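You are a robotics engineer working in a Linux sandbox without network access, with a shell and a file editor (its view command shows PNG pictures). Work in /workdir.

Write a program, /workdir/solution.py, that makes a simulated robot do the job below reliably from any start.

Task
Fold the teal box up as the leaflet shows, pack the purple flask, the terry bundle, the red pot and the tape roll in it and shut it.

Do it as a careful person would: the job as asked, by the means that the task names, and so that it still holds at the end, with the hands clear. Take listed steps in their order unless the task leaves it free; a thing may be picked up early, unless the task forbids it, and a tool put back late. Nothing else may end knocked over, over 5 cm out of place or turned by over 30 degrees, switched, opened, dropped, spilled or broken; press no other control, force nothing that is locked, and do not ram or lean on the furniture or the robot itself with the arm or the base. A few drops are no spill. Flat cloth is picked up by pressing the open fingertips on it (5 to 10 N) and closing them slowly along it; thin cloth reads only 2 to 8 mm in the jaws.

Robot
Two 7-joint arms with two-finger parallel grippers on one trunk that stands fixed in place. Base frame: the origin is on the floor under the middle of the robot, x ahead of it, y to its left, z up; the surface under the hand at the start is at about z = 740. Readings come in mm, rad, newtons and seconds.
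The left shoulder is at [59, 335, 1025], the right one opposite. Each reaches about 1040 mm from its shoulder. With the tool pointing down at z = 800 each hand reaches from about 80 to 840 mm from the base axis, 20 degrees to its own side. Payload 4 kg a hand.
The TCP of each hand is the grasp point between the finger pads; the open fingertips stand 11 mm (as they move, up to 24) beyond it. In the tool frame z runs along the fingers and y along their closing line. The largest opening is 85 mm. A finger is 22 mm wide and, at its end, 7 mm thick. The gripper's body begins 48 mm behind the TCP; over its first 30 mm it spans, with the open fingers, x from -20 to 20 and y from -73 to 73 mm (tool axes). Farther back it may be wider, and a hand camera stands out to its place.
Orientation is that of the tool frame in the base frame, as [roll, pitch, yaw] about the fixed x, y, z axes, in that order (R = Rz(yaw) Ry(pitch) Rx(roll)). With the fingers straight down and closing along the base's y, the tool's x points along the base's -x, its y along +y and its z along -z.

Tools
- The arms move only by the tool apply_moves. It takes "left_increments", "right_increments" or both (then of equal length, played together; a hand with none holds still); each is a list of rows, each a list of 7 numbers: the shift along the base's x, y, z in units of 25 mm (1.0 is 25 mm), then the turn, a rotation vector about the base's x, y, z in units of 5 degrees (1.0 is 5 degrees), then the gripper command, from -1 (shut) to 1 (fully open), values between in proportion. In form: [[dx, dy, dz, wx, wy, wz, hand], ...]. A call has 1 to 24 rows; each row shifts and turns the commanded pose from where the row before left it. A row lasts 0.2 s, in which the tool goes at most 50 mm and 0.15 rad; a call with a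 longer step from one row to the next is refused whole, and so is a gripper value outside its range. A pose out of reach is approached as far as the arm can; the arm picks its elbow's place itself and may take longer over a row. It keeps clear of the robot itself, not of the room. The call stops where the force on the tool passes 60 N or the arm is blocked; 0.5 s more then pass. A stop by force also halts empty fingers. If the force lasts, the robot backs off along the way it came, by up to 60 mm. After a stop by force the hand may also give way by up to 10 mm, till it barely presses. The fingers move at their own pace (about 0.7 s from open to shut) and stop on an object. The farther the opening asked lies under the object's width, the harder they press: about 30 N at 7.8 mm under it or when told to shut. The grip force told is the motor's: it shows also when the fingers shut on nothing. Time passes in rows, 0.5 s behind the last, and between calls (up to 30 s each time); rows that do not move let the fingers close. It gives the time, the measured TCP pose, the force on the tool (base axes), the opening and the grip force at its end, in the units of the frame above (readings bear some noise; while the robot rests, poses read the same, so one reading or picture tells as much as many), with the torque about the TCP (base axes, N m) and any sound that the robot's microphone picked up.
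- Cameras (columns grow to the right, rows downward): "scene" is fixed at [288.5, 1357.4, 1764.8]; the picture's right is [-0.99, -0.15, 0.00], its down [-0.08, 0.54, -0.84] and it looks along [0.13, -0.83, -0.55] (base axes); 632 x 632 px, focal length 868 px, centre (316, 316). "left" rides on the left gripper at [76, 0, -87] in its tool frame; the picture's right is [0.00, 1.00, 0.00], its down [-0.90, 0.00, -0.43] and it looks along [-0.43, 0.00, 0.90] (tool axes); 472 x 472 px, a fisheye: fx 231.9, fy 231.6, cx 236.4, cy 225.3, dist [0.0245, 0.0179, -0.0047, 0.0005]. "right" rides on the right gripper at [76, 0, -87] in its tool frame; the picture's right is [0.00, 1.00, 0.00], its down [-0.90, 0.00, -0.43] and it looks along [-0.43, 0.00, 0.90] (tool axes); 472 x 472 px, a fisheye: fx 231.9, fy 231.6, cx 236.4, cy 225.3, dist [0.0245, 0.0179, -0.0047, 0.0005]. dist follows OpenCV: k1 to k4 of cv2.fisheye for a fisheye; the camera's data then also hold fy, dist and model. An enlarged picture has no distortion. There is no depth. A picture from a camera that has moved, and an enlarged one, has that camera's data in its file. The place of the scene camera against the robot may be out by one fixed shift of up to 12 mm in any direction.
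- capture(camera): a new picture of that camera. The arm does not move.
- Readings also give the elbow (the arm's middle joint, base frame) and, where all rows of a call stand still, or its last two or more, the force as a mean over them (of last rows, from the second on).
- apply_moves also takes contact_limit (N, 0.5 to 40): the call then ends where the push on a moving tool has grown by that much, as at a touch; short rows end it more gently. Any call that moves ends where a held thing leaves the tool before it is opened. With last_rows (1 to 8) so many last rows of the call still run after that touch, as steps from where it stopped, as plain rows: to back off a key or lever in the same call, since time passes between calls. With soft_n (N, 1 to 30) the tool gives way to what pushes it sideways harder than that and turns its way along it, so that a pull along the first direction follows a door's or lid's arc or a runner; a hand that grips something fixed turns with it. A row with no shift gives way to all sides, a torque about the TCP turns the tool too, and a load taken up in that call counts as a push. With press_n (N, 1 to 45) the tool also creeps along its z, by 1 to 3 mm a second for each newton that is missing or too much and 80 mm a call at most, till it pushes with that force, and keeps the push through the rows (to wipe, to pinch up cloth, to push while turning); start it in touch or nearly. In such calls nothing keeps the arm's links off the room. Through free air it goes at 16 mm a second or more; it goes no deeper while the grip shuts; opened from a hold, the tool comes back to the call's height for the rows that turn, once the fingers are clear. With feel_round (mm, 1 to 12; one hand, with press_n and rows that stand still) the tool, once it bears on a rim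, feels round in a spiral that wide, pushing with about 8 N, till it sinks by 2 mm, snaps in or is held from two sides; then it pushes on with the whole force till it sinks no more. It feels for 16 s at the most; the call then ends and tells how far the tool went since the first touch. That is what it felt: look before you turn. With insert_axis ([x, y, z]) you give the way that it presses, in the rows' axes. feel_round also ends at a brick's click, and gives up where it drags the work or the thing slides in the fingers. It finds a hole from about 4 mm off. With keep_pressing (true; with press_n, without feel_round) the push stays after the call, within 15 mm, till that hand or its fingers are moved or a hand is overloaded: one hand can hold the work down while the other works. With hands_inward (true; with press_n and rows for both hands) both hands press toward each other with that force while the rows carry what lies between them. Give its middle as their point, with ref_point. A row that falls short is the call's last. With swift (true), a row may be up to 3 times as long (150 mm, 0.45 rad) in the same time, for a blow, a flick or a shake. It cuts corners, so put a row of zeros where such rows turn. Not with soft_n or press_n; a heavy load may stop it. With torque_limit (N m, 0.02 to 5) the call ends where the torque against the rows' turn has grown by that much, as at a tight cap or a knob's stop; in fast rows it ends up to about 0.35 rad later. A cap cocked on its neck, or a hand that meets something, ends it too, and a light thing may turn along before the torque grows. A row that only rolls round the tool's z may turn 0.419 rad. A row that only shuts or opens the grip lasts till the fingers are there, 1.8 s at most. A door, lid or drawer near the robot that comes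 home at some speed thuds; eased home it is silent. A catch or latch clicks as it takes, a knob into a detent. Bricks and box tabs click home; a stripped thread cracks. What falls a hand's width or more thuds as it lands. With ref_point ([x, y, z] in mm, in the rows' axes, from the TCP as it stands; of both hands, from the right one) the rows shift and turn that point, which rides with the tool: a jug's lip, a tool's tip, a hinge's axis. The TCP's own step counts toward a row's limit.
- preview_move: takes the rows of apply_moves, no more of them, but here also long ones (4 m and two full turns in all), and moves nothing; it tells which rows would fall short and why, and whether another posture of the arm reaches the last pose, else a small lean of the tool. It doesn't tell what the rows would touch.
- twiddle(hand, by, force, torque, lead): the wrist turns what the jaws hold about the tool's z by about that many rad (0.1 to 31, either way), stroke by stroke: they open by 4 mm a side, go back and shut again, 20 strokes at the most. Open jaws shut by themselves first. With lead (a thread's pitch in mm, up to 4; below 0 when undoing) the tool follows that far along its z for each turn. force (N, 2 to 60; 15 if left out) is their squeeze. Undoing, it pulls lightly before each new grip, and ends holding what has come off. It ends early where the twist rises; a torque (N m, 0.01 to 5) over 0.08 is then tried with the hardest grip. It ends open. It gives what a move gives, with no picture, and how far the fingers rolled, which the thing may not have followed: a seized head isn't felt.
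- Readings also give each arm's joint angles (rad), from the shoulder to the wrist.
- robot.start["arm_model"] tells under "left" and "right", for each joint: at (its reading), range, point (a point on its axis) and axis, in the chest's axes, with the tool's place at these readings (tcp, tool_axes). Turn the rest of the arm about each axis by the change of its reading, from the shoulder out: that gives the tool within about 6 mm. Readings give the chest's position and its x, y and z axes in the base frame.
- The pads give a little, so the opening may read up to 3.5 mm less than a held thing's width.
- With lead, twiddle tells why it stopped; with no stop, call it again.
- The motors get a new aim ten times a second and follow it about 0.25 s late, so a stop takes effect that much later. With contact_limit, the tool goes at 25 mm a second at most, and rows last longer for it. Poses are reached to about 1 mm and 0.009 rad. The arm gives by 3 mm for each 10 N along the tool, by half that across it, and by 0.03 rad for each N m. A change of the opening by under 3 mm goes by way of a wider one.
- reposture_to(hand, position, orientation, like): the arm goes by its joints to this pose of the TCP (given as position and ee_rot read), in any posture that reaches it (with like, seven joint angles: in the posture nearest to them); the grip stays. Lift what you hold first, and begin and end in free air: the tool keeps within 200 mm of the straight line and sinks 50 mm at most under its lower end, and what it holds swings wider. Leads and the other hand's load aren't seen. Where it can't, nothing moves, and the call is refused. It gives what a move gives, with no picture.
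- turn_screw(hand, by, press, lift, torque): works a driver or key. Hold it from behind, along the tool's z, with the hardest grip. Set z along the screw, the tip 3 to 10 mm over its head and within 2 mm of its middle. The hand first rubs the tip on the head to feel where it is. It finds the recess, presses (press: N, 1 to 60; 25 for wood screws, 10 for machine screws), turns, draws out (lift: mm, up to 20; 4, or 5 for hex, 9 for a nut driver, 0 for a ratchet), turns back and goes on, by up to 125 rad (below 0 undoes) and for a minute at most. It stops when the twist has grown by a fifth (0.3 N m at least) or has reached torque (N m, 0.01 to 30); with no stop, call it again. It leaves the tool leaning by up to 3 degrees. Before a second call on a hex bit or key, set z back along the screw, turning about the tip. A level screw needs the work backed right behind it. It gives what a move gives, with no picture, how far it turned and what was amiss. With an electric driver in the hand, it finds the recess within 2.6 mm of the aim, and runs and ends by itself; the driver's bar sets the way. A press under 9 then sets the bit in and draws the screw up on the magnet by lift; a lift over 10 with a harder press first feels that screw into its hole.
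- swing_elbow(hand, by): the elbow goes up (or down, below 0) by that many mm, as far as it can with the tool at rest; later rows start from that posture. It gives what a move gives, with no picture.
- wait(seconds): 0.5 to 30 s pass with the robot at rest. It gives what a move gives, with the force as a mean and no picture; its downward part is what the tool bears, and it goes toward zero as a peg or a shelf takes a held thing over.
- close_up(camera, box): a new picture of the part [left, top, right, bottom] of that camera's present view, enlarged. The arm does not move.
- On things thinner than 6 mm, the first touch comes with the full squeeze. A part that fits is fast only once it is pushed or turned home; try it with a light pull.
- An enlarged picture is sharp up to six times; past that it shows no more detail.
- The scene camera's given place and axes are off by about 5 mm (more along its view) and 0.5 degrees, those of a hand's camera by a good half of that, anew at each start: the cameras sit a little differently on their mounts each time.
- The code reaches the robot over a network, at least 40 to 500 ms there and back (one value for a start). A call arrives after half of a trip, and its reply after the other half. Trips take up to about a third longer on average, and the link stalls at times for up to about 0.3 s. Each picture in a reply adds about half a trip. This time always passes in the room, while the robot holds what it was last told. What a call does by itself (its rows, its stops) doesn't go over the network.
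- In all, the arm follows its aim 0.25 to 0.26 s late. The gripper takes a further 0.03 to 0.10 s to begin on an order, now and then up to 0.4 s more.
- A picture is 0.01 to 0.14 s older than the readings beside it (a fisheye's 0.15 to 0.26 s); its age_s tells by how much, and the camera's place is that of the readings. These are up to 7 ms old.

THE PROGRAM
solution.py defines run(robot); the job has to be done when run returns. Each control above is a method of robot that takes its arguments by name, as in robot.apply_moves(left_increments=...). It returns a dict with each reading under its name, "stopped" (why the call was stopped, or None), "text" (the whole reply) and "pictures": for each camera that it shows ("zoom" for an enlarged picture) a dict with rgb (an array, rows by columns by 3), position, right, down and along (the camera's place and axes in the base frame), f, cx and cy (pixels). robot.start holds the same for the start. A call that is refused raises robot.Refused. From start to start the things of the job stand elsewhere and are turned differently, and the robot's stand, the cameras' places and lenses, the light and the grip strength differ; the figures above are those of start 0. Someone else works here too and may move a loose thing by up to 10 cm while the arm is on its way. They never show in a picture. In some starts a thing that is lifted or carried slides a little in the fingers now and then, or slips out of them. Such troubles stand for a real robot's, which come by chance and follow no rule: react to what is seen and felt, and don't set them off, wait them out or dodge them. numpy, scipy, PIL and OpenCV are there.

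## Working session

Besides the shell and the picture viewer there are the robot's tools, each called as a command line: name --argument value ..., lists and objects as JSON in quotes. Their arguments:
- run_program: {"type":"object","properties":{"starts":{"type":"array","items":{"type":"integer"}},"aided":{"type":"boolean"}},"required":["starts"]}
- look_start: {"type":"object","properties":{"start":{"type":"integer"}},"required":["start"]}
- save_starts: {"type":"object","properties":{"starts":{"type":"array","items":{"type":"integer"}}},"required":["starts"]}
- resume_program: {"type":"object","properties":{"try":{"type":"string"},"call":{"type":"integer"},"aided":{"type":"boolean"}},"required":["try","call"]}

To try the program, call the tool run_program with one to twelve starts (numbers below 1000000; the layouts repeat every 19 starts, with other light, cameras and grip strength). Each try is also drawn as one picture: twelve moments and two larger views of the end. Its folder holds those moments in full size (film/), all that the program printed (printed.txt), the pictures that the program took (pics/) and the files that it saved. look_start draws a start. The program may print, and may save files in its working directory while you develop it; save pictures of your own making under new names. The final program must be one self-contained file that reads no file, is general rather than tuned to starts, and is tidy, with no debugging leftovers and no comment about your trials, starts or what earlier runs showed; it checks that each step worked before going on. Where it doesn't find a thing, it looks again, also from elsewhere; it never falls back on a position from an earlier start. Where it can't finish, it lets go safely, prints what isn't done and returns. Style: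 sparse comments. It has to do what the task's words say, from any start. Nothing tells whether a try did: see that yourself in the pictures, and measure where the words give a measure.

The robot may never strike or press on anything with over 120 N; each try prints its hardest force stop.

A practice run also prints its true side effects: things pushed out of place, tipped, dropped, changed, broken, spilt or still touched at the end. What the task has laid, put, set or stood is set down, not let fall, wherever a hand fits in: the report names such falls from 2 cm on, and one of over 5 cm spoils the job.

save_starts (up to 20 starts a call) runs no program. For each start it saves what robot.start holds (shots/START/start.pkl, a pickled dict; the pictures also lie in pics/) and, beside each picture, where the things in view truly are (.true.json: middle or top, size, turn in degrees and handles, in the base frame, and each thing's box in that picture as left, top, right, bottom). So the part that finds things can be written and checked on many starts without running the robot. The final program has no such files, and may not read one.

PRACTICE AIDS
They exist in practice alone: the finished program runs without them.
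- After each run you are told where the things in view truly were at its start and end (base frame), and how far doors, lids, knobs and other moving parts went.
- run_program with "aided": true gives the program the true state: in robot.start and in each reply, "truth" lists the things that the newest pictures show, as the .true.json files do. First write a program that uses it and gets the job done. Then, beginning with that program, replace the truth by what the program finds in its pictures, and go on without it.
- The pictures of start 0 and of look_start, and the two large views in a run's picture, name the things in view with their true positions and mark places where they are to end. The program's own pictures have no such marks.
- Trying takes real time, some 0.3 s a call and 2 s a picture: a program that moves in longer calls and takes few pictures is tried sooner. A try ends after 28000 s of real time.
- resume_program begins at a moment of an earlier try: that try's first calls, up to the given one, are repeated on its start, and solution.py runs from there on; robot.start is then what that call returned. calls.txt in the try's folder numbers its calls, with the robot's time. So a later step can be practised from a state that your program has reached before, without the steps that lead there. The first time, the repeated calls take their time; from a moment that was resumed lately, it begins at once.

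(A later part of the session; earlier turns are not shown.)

```bash
cd /workdir; ls; cat dev/lib.py; cat dev/ops.py
```

```text
__pycache__
dev
fitc.py
geo.py
kin.py
last.sh
mk.sh
mont.py
pics
rect.py
runs
shots
solution.py
start0
import time, pickle
LOG = []
import numpy as np
import cv2
from scipy.spatial.transform import Rotation as Rot

Z = np.array([0., 0., 1.])
HANDS = ('left', 'right')
DOWN = np.diag([1., -1., -1.])
def unit(v):
    v = np.asarray(v, float); return v / np.linalg.norm(v)
def tip_len(w):
    return 11 + np.sqrt(57.5**2 - (37 - (85.4 - w) / 2)**2) - 44
def rot(axis, deg):
    return Rot.from_rotvec(unit(axis) * np.radians(deg)).as_matrix()
def orient(o):
    az, lx, ly = o
    return Rot.from_rotvec(np.radians([-ly, lx, 0])).as_matrix() @ rot(Z, az) @ DOWN
def unorient(R, near):
    up = -R[:, 2]; n = np.hypot(*up[:2])
    l = up[:2] / max(n, 1e-9) * np.degrees(np.arctan2(n, up[2]))
    x = (Rot.from_rotvec(np.radians([-l[1], l[0], 0])).as_matrix().T @ R)[:, 0]
    az = np.degrees(np.arctan2(x[1], x[0]))
    return np.array([near + (az - near + 180) % 360 - 180, *l])

class Bot:
    """poses: [tipx, tipy, tipz, az, leanx, leany, w]"""
    def __init__(s, robot):
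        s.robot = robot; s.last = robot.start if 'left_position' in robot.start else robot.wait(seconds=.5); s.cmd = {}; s.T = {}; s.seen = {}; s.C = {}
        for h, sg in (('left', -1), ('right', 1)):
            q = s.last[h + '_joint angles']
            w = s.last[h + '_opening']; w = 85. if w > 82 else 0. if w < 4 else w
            s.cmd[h] = np.array([0, 0, 0, sg * (np.degrees(q[6]) + 37), 0, 0, w]); s.sync(h)
        s.take(robot.start)
        if 'teal box' not in s.T and 'truth' in robot.start or 'arm_model' not in robot.start or not robot.start.get('pictures'): s.take(robot.capture(camera='right'))
    def take(s, r):
        if 'left_position' in r: s.last = r
        for t in r.get('truth', []) or []: s.T[t['name'].replace('teal box ', '')] = t
        return r
    def pose(s, h):
        R = Rot.from_euler('xyz', s.last[h + '_ee_rot']).as_matrix(); w = s.cmd[h][6]
        return np.r_[np.array(s.last[h + '_position']) + R[:, 2] * tip_len(w), unorient(R, s.cmd[h][3]), w]
    def force(s, h): return np.array(s.last[h + '_ft_force'])
    def sync(s, h): s.cmd[h] = s.pose(h)
    def go(s, left=None, right=None, step=30., turn=0.13, **kw):
        ways = {h: np.atleast_2d(np.array(v, float)) for h, v in (('left', left), ('right', right)) if v is not None}
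        n = max(len(v) for v in ways.values()); seq = {h: [s.cmd[h]] for h in ways}
        def tcp(q):
            R = orient(q[3:6]); return q[:3] - R[:, 2] * tip_len(q[6]), R
        for i in range(n):
            k = 1; goal = {h: v[min(i, len(v) - 1)] for h, v in ways.items()}
            for h, q in goal.items():
                d = q - seq[h][-1]
                k = max(k, np.linalg.norm(tcp(q)[0] - tcp(seq[h][-1])[0]) / step, np.radians(np.linalg.norm(d[3:6])) / turn)
            k = int(np.ceil(k - 1e-6))
            for h, q in goal.items():
                a = seq[h][-1]; seq[h] += [a + (q - a) * j / k for j in range(1, k + 1)]
        rows = {}
        for h, v in seq.items():
            t = [tcp(q) for q in v]
            rows[h] = [[float(x) for x in np.r_[(b[0] - a[0]) / 25, np.degrees(Rot.from_matrix(b[1] @ a[1].T).as_rotvec()) / 5, np.clip(q[6] / 42.5 - 1, -1, 1)]] for a, b, q in zip(t, t[1:], v[1:])]
        m = len(next(iter(rows.values())))
        for i in range(0, m, 24):
            r = s.take(s.robot.apply_moves(**{h + '_increments': v[i:i + 24] for h, v in rows.items()}, **kw))
            for h in ways: s.cmd[h] = seq[h][min(i + 24, m)]
            LOG.append({'cmd': {h: s.cmd[h].copy() for h in ways}, 'pose': {h: s.pose(h) for h in ways}, 'kw': kw, 'r': {k: v for k, v in r.items() if k not in ('pictures', 'truth')}}); pickle.dump(LOG, open('log.pkl', 'wb'))
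            odd = [l for l in r['text'].split('\n') if 'reach' in l or 'sound' in l or 'heard' in l or 'click' in l]
            if odd: print('  !!', odd)
            if r['stopped']: print('  !!', r['stopped'][:90])
            if r['stopped'] or any('reach' in l for l in odd):
                for h in ways: s.sync(h)
                return r
        return r
    def rel(s, h, d):
        q = s.cmd[h].copy(); q[:len(d)] += d; return q
    def setbox(s, c=None, yaw=None):
        s.o = np.r_[(c if c is not None else s.T['teal box']['centre'])[:2], 740.]; s.th = (yaw if yaw is not None else (s.T['teal box']['yaw'] % 360) - 180); s.Rb = rot(Z, s.th)
    def P(s, u, v, z, az, lu=0, lv=0, w=0):
        return np.r_[s.o + s.Rb @ [u, v, z], az + s.th, (s.Rb @ [lu, lv, 0])[:2], w]
    def local(s, q):
        return np.r_[(q[:3] - s.o) @ s.Rb, q[3] - s.th, (np.r_[q[4:6], 0] @ s.Rb)[:2], q[6]]
    def show(s, tag='', hands=HANDS):
        o = tag
        f = lambda v: '[' + ' '.join(f'{x:.1f}' for x in v) + ']'
        for h in hands:
            q = s.pose(h); F = np.array(s.last.get(h + '_mean force', s.last[h + '_ft_force']))
            o += f" | {h[0]} {f(s.local(q)[:3])} e{f((q - s.cmd[h])[:3] @ s.Rb)} a{np.linalg.norm((q - s.cmd[h])[3:6]):.1f} F{f(F @ s.Rb)} w{s.last[h + '_opening']}"
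        print(o, (s.last['stopped'] or '')[:60])
    def angles(s, cam='scene', *names):
        if cam:
            old = s.T; s.T = {}
            for c in cam.split(): s.take(s.robot.capture(camera=c))
            new = s.T; s.T = {**old, **new}
        else: new = s.T
        t = s.T['teal box']
        print('    ', ' '.join(f"{n.replace('left ', 'L').replace('right ', 'R').replace(' ', '_')}={t['now']:.0f}" for n, t in sorted(new.items()) if 'now' in t and (abs(t['now'] - s.seen.get(n, 0)) > 1.5 or n in names)), '| box', ((np.array(t['centre']) - s.o) @ s.Rb).round(), round((t['yaw'] - s.th) % 360 - 180), t['tilt'])
        s.seen.update({n: t['now'] for n, t in new.items() if 'now' in t and abs(t['now'] - s.seen.get(n, 0)) > 1.5})

def project(c, P):
    d = np.asarray(P, float) - c['position']; x = d @ c['right']; y = d @ c['down']; z = d @ c['along']
    if c.get('model') == 'fisheye':
        r = np.hypot(x, y) + 1e-9; t = np.arctan2(r, z); k = c['dist']; td = t * (1 + k[0] * t**2 + k[1] * t**4 + k[2] * t**6 + k[3] * t**8)
        return np.stack([c['f'] * td * x / r + c['cx'], c['fy'] * td * y / r + c['cy']], -1)
    return np.stack([c['f'] * x / z + c['cx'], c['f'] * y / z + c['cy']], -1)
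def zoom(b, cam, p, half, name=None):
    c = b.take(b.robot.capture(camera=cam))['pictures'][cam]
    q = project(c, p); n = c['rgb'].shape[0]; q = np.clip(q, half, n - half)
    z = b.robot.close_up(camera=cam, box=[int(q[0] - half), int(q[1] - half), int(q[0] + half), int(q[1] + half)])['pictures']['zoom']
    if name: cv2.imwrite(name + '.png', z['rgb'][..., ::-1])
    return z

def pad(q, side=1, depth=0., edge=0.):
    """pose whose finger `side` (+1: tool +y) has the end of its pad face at q[:3]"""
    q = np.array(q, float); R = orient(q[3:6])
    q[:3] -= R[:, 1] * side * (q[6] / 2 + depth) + R[:, 0] * edge
    return q

MODEL = {'left': {'at': [-0.54524, 0.64699, -1.1479, 1.54025, 0.59952, 1.3446, 2.47715], 'range': [[-3.05433, 3.05433], [-2.19911, 2.19911], [-3.05433, 3.05433], [0.03491, 2.53073], [-3.05433, 3.05433], [-2.04204, 2.04204], [-3.05433, 3.05433]], 'point': [[60.0, 330.0, -128.4], [57.2, 334.6, 0.0], [162.3, 405.8, 167.9], [268.2, 467.0, 339.2], [425.7, 337.3, 296.3], [507.0, 273.6, 272.7], [507.1, 273.3, 105.2]], 'axis': [[0.0, 0.0, -1.0], [-0.5187, 0.855, 0.0], [0.5154, 0.3127, 0.7979], [0.4093, 0.7282, -0.5497], [0.7683, -0.6, -0.2229], [0.6156, 0.7881, 0.0004], [0.0014, -0.0006, -1.0]], 'slides': [False, False, False, False, False, False, False], 'tcp': [507.3, 273.2, -36.8], 'tool_axes': [[-1.0, -0.0012, -0.0014], [-0.0012, 1.0, -0.0006], [0.0014, -0.0006, -1.0]]}, 'right': {'at': [0.01518, 0.36634, -0.6634, 1.4858, 0.22707, 1.36747, 2.44992], 'range': [[-3.05433, 3.05433], [-2.19911, 2.19911], [-3.05433, 3.05433], [0.03491, 2.53073], [-3.05433, 3.05433], [-2.04204, 2.04204], [-3.05433, 3.05433]], 'point': [[60.0, -330.0, -128.4], [60.1, -335.4, 0.0], [135.5, -340.6, 196.4], [207.1, -334.5, 394.3], [360.5, -199.3, 353.6], [440.3, -132.9, 332.2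], [440.2, -132.8, 164.7]], 'axis': [[0.0, 0.0, 1.0], [-0.0151, 0.9999, 0.0], [-0.3581, -0.0054, -0.9337], [-0.5867, 0.7792, 0.2205], [-0.7541, -0.625, 0.2019], [-0.6381, 0.7699, 0.0], [0.0, 0.0, 1.0]], 'slides': [False, False, False, False, False, False, False], 'tcp': [440.2, -132.8, 22.7], 'tool_axes': [[-1.0, -0.0003, 0.0], [-0.0003, 1.0, 0.0], [0.0, 0.0, -1.0]]}}
def at(q, x=0., y=0., z=0.):
    q = np.array(q, float); q[:3] -= orient(q[3:6]) @ [x, y, z]; return q
def up(q, d):
    q = np.array(q, float); q[2] += d; return q
def e(a): return np.array([np.cos(np.radians(a)), np.sin(np.radians(a))])
PIV = {'left side': (84, 0), 'right side': (-84, 0), 'front wall': (0, 89), 'back wall': (0, -89)}
def locate(b, cams='right'):
    T = {}
    for c in cams.split():
        for t in b.robot.capture(camera=c)['truth']: T[t['name'].replace('teal box ', '')] = t
    b.T.update(T); t = b.T['teal box']
    A = [(0, 0)] + [p for n, p in PIV.items() if n in T]; B = [t['centre'][:2]] + [T[n]['pivot'][:2] for n in PIV if n in T]
    if 'lid' in T and abs(b.T['back wall']['now']) < 2: A.append((0, -140)); B.append(T['lid']['pivot'][:2])
    A = np.array(A, float); B = np.array(B, float); a = (A - A.mean(0)) @ [1, 1j]; c = (B - B.mean(0)) @ [1, 1j]
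    y = t['yaw'] % 360 - 180; th = np.degrees(np.angle((c * a.conj()).sum() + 8000 * np.exp(1j * np.radians(y))))
    o = B.mean(0) - (rot(Z, th)[:2, :2] @ A.mean(0)); b.setbox(o, th); print('  box', o.round(1), round(th, 1), 't', b.last.get('t'))
def give(b, h):
    m = MODEL[h]; R = np.eye(3); t = np.array(b.last['chest position'], float); J = []; tip = b.pose(h)
    for a, p, q0, q in zip(m['axis'], m['point'], m['at'], b.last[h + '_joint angles']):
        J.append(np.cross(R @ a, tip[:3] - R @ p - t))
        Ri = Rot.from_rotvec(np.array(a) * (q - q0)).as_matrix(); t = t + R @ (p - Ri @ p); R = R @ Ri
    J = np.array(J); z = orient(tip[3:6])[:, 2]
    b.C[h] = J.T @ J / 1e6 + .18 * np.eye(3) + .12 * np.outer(z, z)
def loaded(b, h, q, push):
    q = np.array(q, float); q[:3] += b.C[h] @ push; return q
def hold(b, h, q, force, bias=(0, 0)):
    b.go(**{h: [up(q, 80), up(q, 5)]}); give(b, h)
    F = b.Rb @ [bias[0], bias[1], -1]; force = min(force, 27 / np.linalg.norm(b.C[h] @ F)); b.held = q
    b.go(**{h: [q] + [loaded(b, h, q, F * force)] * 2}, step=5); b.show(f'hold{force:.0f}', [h])
def release(b, h, d=100):
    q = b.pose(h); q[3:] = b.cmd[h][3:]
    b.go(**{h: [q, up(q, 12), up(q, 40), up(q, d)]}, step=14)

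def fold_side(b, su, v=40):
    h = 'right'; az = 0 if su > 0 else 180; L = 51; preload = 13
    b.go(right=b.P(su * 160, v, 130, az))
    hold(b, 'left', b.P(-40 * su, v, 3, 0 if su < 0 else -180, -8 * su, 20), 38, (.25 * su, 0))
    F = lambda s, z: b.P(su * (84 + s + 11), v, z, az)
    b.go(right=[F(L + 6, 70), F(L + 6, 4)])
    b.go(right=[F(L + 6, -2.5), F(L + 1, -2.5)] + [F(L - preload, -2.5)] * 3, step=3); b.show('in')
    b.go(right=[F(L * e(a)[0] - preload, L * e(a)[1] + 3) for a in (0, 5, 10, 15, 20, 25, 30, 34, 34, 34)], step=3); b.show('arc', [h])
    b.go(right=[F(L * .9, L * .55), F(L + 6, L * .5), F(L + 6, 2)], step=8)
    def push(a):
        c, s = e(a)
        if a <= 90: return F(L * c - np.interp(a, [15, 35, 70], [9, 7, 2]), max(1.5 + L * s - 9 + 2 * c, 1.5))
        r = L - 9; return F(r * c - 2 * s, 1.5 + r * s + np.interp(a, [90, 160], [0, 1]) * c)
    b.go(right=F(L * .96 - 9, 2), step=5)
    b.go(right=[push(a) for a in np.arange(15, 146, 5)] + [push(145)] * 2); b.show('push', [h])
    b.robot.wait(seconds=12)
    b.go(right=[push(a) for a in np.arange(145, 94, -10)] + [F(22, L - 9), F(22, 110)]); b.angles(h)

def fold_ear(b, su, sv, gap=13, z=11):
    h = 'left' if sv > 0 else 'right'
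    F = lambda u, v, z, w: b.P(su * (u + w / 2), sv * v, z, 90 * sv, 0, 8 * sv, w)
    b.go(**{h: [F(125, 141, 90, 10), F(125, 141, z, 10)]})
    b.go(**{h: [F(99, 141, z, 20), F(76, 136, z, 30), F(76, 136, z, 30)]}, step=7); b.show('start', [h]); b.angles(h)
    b.go(**{h: [F(60, 120, z, 46), F(50, 102, z, 54), F(44, 90, z, 54), F(44, 75, z + 5, 54), F(48, 62, z + 10, 50)]}, step=7); b.show('round', [h]); b.angles(h)
    z += 14
    b.go(**{h: [F(87 - w, 62, z, w) for w in (36, 30, 24, 18, gap, gap, gap, gap)]}); b.show('pinch', [h]); b.angles(h)
    b.go(**{h: [F(87 - w, 62, z, w) for w in (25, 35)] + [F(44, 62, z, 52), F(44, 80, z, 52), F(44, 105, z, 52), F(44, 105, 100, 52)]}, step=12); b.angles(h)

def chain(a1, a2, r=48):
    return np.array([89, 1.5]) + 51.3 * e(a1) + 6.7 * e(a1 + a2 / 2) + r * e(a1 + a2)
def front_a(b):
    h = 'left'; F = lambda v, z: b.P(0, v + 11, z, 90)
    b.go(left=[F(201, 90), F(201, 4)])
    b.go(left=[F(201, -2), F(196, -2)] + [F(189, -2)] * 2 + [F(*(chain(a, min(a, 14)) - [6, 1] )) for a in (1, 3, 6, 10, 14, 18, 22, 26, 30, 34)], step=5)
    b.go(left=[F(*(chain(a, 14) - [1, 0])) for a in (26, 18)] + [F(203, 25), F(203, 1.5)], step=10); b.angles(h)
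    b.go(left=[F(188, 1.5)] + [F(*(chain(a, min(a, 20)) - [np.interp(a, [20, 60], [6, 1]), 13])) for a in range(8, 69, 4)] + [F(105, 85)] * 2, step=7); b.show('up', [h]); b.angles(h)
    b.go(left=[F(*(chain(a, c, 38) + 2 * e(a + c - 90) - [3, 0])) for a, c in [(75, 20), (85, 20)] + [(90, c) for c in range(22, 105, 8)]] + [F(50, 48)] * 2, step=8); b.show('over', [h]); b.angles(h)
    b.robot.wait(seconds=3)
    b.go(left=[F(55, 70), F(75, 82), F(100, 85), F(135, 80), F(160, 80), F(160, 130)], step=12); b.angles(h)
def front_b(b):
    h = 'left'; F = lambda v, z, w, l=12: at(b.P(0, v, z, 0, 0, l, w), 0, w / 2 * np.sign(orient([0, 0, 0])[1, 1]) * -1)
    b.go(left=[F(165, 130, 40), F(165, 70, 40)])
    b.go(left=[F(130, 72, 50), F(100, 76, 60), F(70, 76, 66), F(56, 66, 70), F(52, 54, 70), F(52, 54, 70)], step=8); b.show('flat', [h]); b.angles(h)
    b.go(left=[F(52, 42, 66, 8), F(54, 32, 56, 4), F(58, 26, 44, 2), F(58, 26, 44, 2)], step=5); b.show('down', [h]); b.angles(h)
    b.go(left=[F(91 - w, z, w, 0) for w, z in ((30, 22), (24, 18), (18, 16), (18, 16), (18, 16))]); b.show('near', [h]); b.angles(h)
    b.go(left=[F(86, 16, 0, 0)] * 5); b.show('pinch', [h]); b.angles(h)
    b.go(left=[F(86 - 15, 16, 30, 0)] * 4); b.angles(h)

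def fold_flat(b, hinge, n, L, az, final, dwell, N=17., top=32):
    h = 'right'; hinge = np.array(hinge, float); n = np.array(n, float); nb = b.Rb @ np.r_[n, 0]
    F = lambda s, z, fi=0., fz=0.: loaded(b, h, b.P(*(hinge + n * (s + 11)), z, az), -nb * fi + Z * fz)
    give(b, h); b.go(right=[F(L + 6, 70), F(L + 6, 4)]); give(b, h)
    b.go(right=[F(L + 6, 0, 0, -3), F(L, 0, 1, -3)] + [F(L, 0, N + 2, -4)] * 3, step=3); b.show('in')
    def arc(a):
        c, s = e(a); T = min(a / 15, 1) * 220 / L
        return F(L * c + 1.5 * s, 1.5 + L * s - 1.5 * c, N * c + T * s, T * c - N * s)
    b.go(right=[arc(a) for a in np.arange(0, top + 1, 4)] + [arc(top)] * 2, step=3); b.show('arc', [h]); b.angles(h)
    if np.linalg.norm(b.force(h)) < 4: print('SLIP'); return
    b.go(right=[F(L * .9, L * .45), F(L + 6, L * .4), F(L + 6, 1.5)], step=8); b.angles(h)
    def push(a):
        c, s = e(a); T = 220 / L
        if a <= 90: return F(L * c + 1.5 * s, max(1.5 + L * s - 9, 1), np.interp(a, [10, 35, 70], [13, 9, 5]), 0)
        r = L - 9; return F(r * c + 1.5 * s, 1.5 + r * s - 1.5 * c, T * s, T * c)
    b.go(right=[F(L, 1), push(10)], step=5)
    b.go(right=[push(a) for a in np.arange(15, final + 1, 5)] + [push(final)] * 2); b.show('push', [h]); b.angles(h)
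    if dwell: b.robot.wait(seconds=dwell)
    b.go(right=[push(a) for a in np.arange(final, 94, -10)] + [F(26, L - 9), F(26, 110)]); b.angles(h)

def lidpt(a1, a2, s=168., a3=0., r=0.):
    return (np.array([89, 1.5]) + 51 * e(a1) + s * e(a1 + a2) + r * e(a1 + a2 + a3)) * [-1, 1]
def grip_front(b):
    b.go(left=[b.P(0, 95, 110, 0, 0, 20, 36), b.P(0, 86, 30, 0, 0, 10, 36)])
    b.go(left=[b.P(0, 86, 30, 0, 0, 0, 20)] + [b.P(0, 86, 30, 0, 0, 0, 0)] * 3); b.show('grip', ['left'])
def raise_lid(b, f0=65):
    h = 'right'
    F = lambda a1, a2, a3, r, w: b.P(0, *lidpt(a1, a2, 168, a3, r), 180, 0, a1 + a2 + a3 - 90, w)
    b.go(right=[F(0, 0, f0, 110, 36), F(0, 0, f0, 20, 36)]); b.go(right=[F(0, 0, f0, 20, 0)] * 3); b.show('flap', [h])
    b.go(right=[F(a, 0, np.interp(a, [0, 35, 90], [f0, f0, 20]), 20, 0) for a in range(5, 91, 5)] + [F(90, 0, 20, 20, 0)] * 2); b.show('up'); b.angles(h)
    b.robot.wait(seconds=4)
    b.go(right=[F(a, 0, np.interp(a, [55, 90], [50, 20]), 20, 0) for a in range(85, 54, -5)]); b.show('back', [h])
    b.go(right=[F(55, 0, 50, 20, 40)] * 3 + [F(55, 0, 50, 90, 40)]); b.angles('right left')
def shut(b):
    h = 'right'; give(b, h)
    G = lambda d, w: b.P(-50 - d * .68, 86, 38 + d * .73, -180, -43, 0, w)
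    b.go(left=[G(60, 30), G(0, 30)]); b.go(left=[G(0, 0)] * 3); b.show('grip', ['left'])
    def F(a1, a2, s, lam, w, fn=0.):
        p = lidpt(a1, a2, s) - 1.5 * e(a1 + a2 + 90) * [-1, 1]; n = e(a1 + a2 + 90) * [-1, 1]
        return loaded(b, h, at(b.P(0, *p, 180, 0, -lam, w), 0, w / 2 + 5), b.Rb @ np.r_[0, n * fn])
    b.go(right=[b.P(0, -350, 240, 180, 0, -45), F(30, 0, 150, 55, 0)])
    b.go(right=[F(a, np.interp(a, [50, 90], [0, 10]), 150, np.interp(a, [30, 90], [55, 40]), 0) for a in range(35, 91, 5)]); b.show('upright'); b.angles('right left')
    b.go(right=[F(90, a, np.interp(a, [10, 40], [150, 70]), 45, np.interp(a, [10, 40], [0, 78]), 2) for a in range(15, 46, 5)] + [F(90, 45, 70, 48, 78, 3)] * 2); b.show('45'); give(b, h); b.angles('right left')
    b.go(right=[F(90, 52, 70, 44, 78, 3)] * 2); b.angles('right left')
    b.go(left=[G(0, 26)] * 2 + [G(45, 26), up(G(45, 0), 10) + np.r_[b.Rb @ [0, 70, 0], 0, 0, 0, 0], b.P(-40, 170, 90, -90, 0, 15, 0), b.P(0, 160, 72, -90, 0, 10, 0)]); b.angles('right left')
    b.go(right=[F(90, a, 70, np.interp(a, [45, 72], [48, 33]), 78, 3) for a in (55, 60, 65, 70, 72, 72)]); b.show('72'); b.angles('right left')
    L = lambda v, z, l=0: b.P(0, v + 11, z, -90, 0, l)
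    b.go(left=[L(115, 64), L(90, 60), L(75, 59), L(75, 59)], step=6); b.show('tuck'); b.angles('right left')
    b.go(right=[F(90, a, 70, 31, 78, 7) for a in (75, 78, 81, 81, 81)], left=[L(76, 58), L(78, 58), L(80, 58)]); b.show('81'); b.angles('right left')
    b.go(left=[L(100, 62), L(100, 110), L(40, 110, 10), L(40, 85, 10)]); b.angles('right left')
    b.go(left=[L(45, 48, 10)] * 3, right=F(90, 89, 70, 29, 78, 3), step=4); b.show('press'); b.angles('right left')
    b.go(right=[b.rel(h, [0, -10, 15]), b.rel(h, [0, -50, 100])]); b.angles('right left')
    b.go(left=[L(45, 70, 10), L(100, 150, 10)], step=8); b.angles('right left'); b.robot.wait(seconds=20); b.angles('right left scene')
```

```bash
cd /workdir; cat dev/e1.py; cat mk.sh last.sh mont.py rect.py kin.py; ls runs | tail -40; cat shots/2/pics/000_scene.true.json | head -c 6000
```

```text
def run(robot):
    b = Bot(robot); P = b.P; locate(b, 'left right')

    b.go(left=[P(0, 86, 30, 0, 0, 0, 30)] * 2 + [P(0, 86, 100, 0, 0, 0, 30), P(-50, 100, 130, -180, -20, 0, 30)]); locate(b, 'left right')
    shut(b)
#!/bin/bash
cd /workdir; cat dev/lib.py dev/ops.py dev/e1.py > solution.py; python3 -m py_compile solution.py
#!/bin/bash
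d=$(ls -d /workdir/runs/* | tail -1); echo $d; cut -c1-${1:-260} $d/printed.txt
import sys,glob,cv2,numpy as np,os
d=sorted(glob.glob('/workdir/runs/*'))[-1]
a=sys.argv[1:]
W=int(a[0]); n=int(a[1]); fs=[]
for x in a[2:]:
    if x.startswith('@'): d=glob.glob(f'/workdir/runs/{x[1:]}*')[0]; continue
    fs+=sorted(glob.glob(x if x.startswith('/') else d+'/'+x))
ims=[]
for f in fs:
    im=cv2.imread(f); im=cv2.resize(im,(W,W),interpolation=cv2.INTER_AREA)
    cv2.putText(im,os.path.basename(f)[:-4],(3,14),0,.5,(0,255,255),1); ims.append(im)
while len(ims)%n: ims.append(ims[0]*0)
cv2.imwrite('/workdir/pics/m.png',np.vstack([np.hstack(ims[i:i+n]) for i in range(0,len(ims),n)]))
import json,numpy as np,cv2
def load(p):
    d=json.load(open(p[:-4]+'.json')); d['rgb']=cv2.imread(p)[...,::-1]; return d
def proj(c,P):
    d=P-np.array(c['position']); x=d@np.array(c['right']); y=d@np.array(c['down']); z=d@np.array(c['along'])
    if c.get('model')=='fisheye':
        r=np.hypot(x,y)+1e-9; t=np.arctan2(r,z); k=c['dist']; td=t*(1+k[0]*t**2+k[1]*t**4+k[2]*t**6+k[3]*t**8)
        return np.stack([c['f']*td*x/r+c['cx'],c['fy']*td*y/r+c['cy']],-1)
    return np.stack([c['f']*x/z+c['cx'],c['f']*y/z+c['cy']],-1)
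def rect(c,o,th,u0,u1,v0,v1,s,z=743):
    U,V=np.meshgrid(np.arange(u0,u1,1/s),np.arange(v1,v0,-1/s))
    P=np.stack([o[0]+U*np.cos(th)-V*np.sin(th),o[1]+U*np.sin(th)+V*np.cos(th),0*U+z],-1)
    q=(proj(c,P)-0.5).astype(np.float32)
    return cv2.remap(np.ascontiguousarray(c['rgb']),q[...,0],q[...,1],cv2.INTER_LINEAR)
import pickle,numpy as np,glob
from scipy.spatial.transform import Rotation as Rot
from scipy.optimize import nnls
S=pickle.load(open('shots/2/start.pkl','rb')); M=S['arm_model']
def fk(h,q):
    m=M[h]; R=np.eye(3); t=np.array(S['chest position'],float); A=[];Pn=[]
    for a,p,q0,qi in zip(m['axis'],m['point'],m['at'],q):
        a=np.array(a); p=np.array(p); A.append(R@a); Pn.append(R@p+t)
        Ri=Rot.from_rotvec(a*(qi-q0)).as_matrix(); t=t+R@(p-Ri@p); R=R@Ri
    return np.array(A),np.array(Pn),R@np.array(m['tcp'])+t
if __name__=='__main__':
    print(M['left']['range'],M['left']['point'])
    X=[];Y=[];tag=[]
    for f in sorted(glob.glob('runs/*/log.pkl')):
        for l in pickle.load(open(f,'rb')):
            r=l['r']
            if l['kw'] or r['stopped']: continue
            for h in l['cmd']:
                if h+'_mean force' not in r: continue
                F=np.array(r[h+'_ft_force']); 
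                if np.linalg.norm(F)<6: continue
                A,Pn,tcp=fk(h,r[h+'_joint angles']); tip=l['pose'][h][:3]
                tau=np.cross(A,tcp-Pn)@F/1000+A@np.array(r[h+'_torque'])
                J=np.cross(A,tip-Pn)
                X.append((J*tau[:,None]).T); Y.append(l['pose'][h][:3]-l['cmd'][h][:3]); tag.append((f[5:8],h,F))
    c,res=nnls(np.vstack(X),np.hstack(Y)); print(c,1/np.maximum(c,1e-9),res/np.sqrt(len(Y)*3))
    for x,y,t in zip(X,Y,tag): print(t[0],t[1],t[2],y.round(1),(x@c).round(1))
002_start8
003_start18
004_start18
005_start18
006_start18
007_start18
008_start18
009_start18
010_start2
011_start2
012_start2
013_start2
014_start2
015_start2
016_start2
017_start2
018_start2
019_start2
020_start2
021_start2
022_start2
023_start2
024_start2
025_start2
026_start2
027_start2
028_start2
{"time_s": 0.0, "things": [{"name": "teal box", "centre": [505.0, -83.0, 741.0], "size": [168.0, 178.0, 3.0], "yaw": -179.0, "tilt": 0, "foot_top_z": [740.0, 743.0], "box": [261, 276, 349, 342]}, {"name": "purple flask", "centre": [478.0, 158.0, 753.0], "size": [88.0, 36.0, 26.0], "yaw": -169.0, "tilt": 0, "foot_top_z": [740.0, 766.0], "box": [284, 386, 332, 409]}, {"name": "teal box inside", "top": [505.0, -85.0, 743.0], "size": [141.0, 141.0], "yaw": -179.0}, {"name": "terry bundle", "centre": [628.0, 272.0, 754.0], "size": [80.0, 36.0, 28.0], "yaw": 25.0, "tilt": 0, "foot_top_z": [740.0, 768.0], "box": [196, 426, 242, 456]}, {"name": "red pot", "centre": [348.0, 116.0, 752.0], "size": [43.0, 43.0, 24.0], "yaw": -64.0, "tilt": 0, "foot_top_z": [740.0, 764.0], "box": [367, 373, 390, 397]}, {"name": "tape roll", "centre": [466.0, 253.0, 749.0], "size": [50.0, 50.0, 19.0], "yaw": 114.0, "tilt": 0, "foot_top_z": [740.0, 759.0], "box": [296, 426, 323, 455]}, {"name":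 "teal box inner wall", "centre": [500.0, 89.0, 741.0], "handles": [[500.0, 106.0, 741.0]], "moves": "turns", "axis": [1.0, 0.03, 0.0], "pivot": [501.0, 64.0, 741.0], "now": -0.0, "shut_open": [90.0, 0.0], "box": [259, 359, 343, 385]}, {"name": "teal box right side", "centre": [395.0, -86.0, 741.0], "moves": "turns", "axis": [-0.03, 1.0, 0.0], "pivot": [421.0, -85.0, 741.0], "now": 0.0, "shut_open": [90.0, 0.0], "box": [345, 279, 373, 342]}, {"name": "teal box right back ear", "centre": [398.0, -200.0, 741.0], "handles": [[403.0, -222.0, 741.0]], "moves": "turns", "axis": [-1.0, -0.03, 0.0], "pivot": [397.0, -171.0, 741.0], "now": 0.0, "shut_open": [90.0, 0.0], "box": [350, 274, 372, 280]}, {"name": "teal box back wall", "centre": [508.0, -198.0, 741.0], "moves": "turns", "axis": [-1.0, -0.03, 0.0], "pivot": [507.0, -172.0, 741.0], "now": -0.0, "shut_open": [90.0, 0.0], "box": [303, 259, 349, 278]}, {"name": "teal box wall top", "centre": [501.0, 61.0, 741.0], "moves": "turns", "axis": [1.0, 0.03, 0.0], "pivot": [501.0, 57.0, 741.0], "now": -0.0, "shut_open": [90.0, 0.0], "box": [260, 356, 343, 363]}, {"name": "teal box front wall", "centre": [502.0, 32.0, 741.0], "moves": "turns", "axis": [1.0, 0.03, 0.0], "pivot": [502.0, 6.0, 741.0], "now": -0.0, "shut_open": [90.0, 0.0], "box": [258, 337, 346, 362]}, {"name": "teal box right front ear", "centre": [392.0, 29.0, 741.0], "handles": [[396.0, 52.0, 741.0]], "moves": "turns", "axis": [1.0, 0.03, 0.0], "pivot": [392.0, 0.0, 741.0], "now": -0.0, "shut_open": [90.0, 0.0], "box": [346, 340, 370, 365]}, {"name": "teal box left side", "centre": [614.0, -80.0, 741.0], "moves": "turns", "axis": [0.03, -1.0, 0.0], "pivot": [589.0, -81.0, 741.0], "now": 0.0, "shut_open": [90.0, 0.0], "box": [237, 274, 262, 336]}, {"name": "teal box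 right lid wing", "centre": [411.0, -313.0, 741.0], "handles": [[396.0, -325.0, 741.0]], "moves": "turns", "axis": [-0.03, 1.0, 0.0], "pivot": [431.0, -309.0, 741.0], "now": 0.0, "shut_open": [90.0, 0.0], "box": [351, 213, 369, 223]}, {"name": "teal box left front ear", "centre": [611.0, 35.0, 741.0], "handles": [[600.0, 57.0, 741.0]], "moves": "turns", "axis": [1.0, 0.03, 0.0], "pivot": [613.0, 6.0, 741.0], "now": -0.0, "shut_open": [90.0, 0.0], "box": [235, 334, 260, 359]}]}
```

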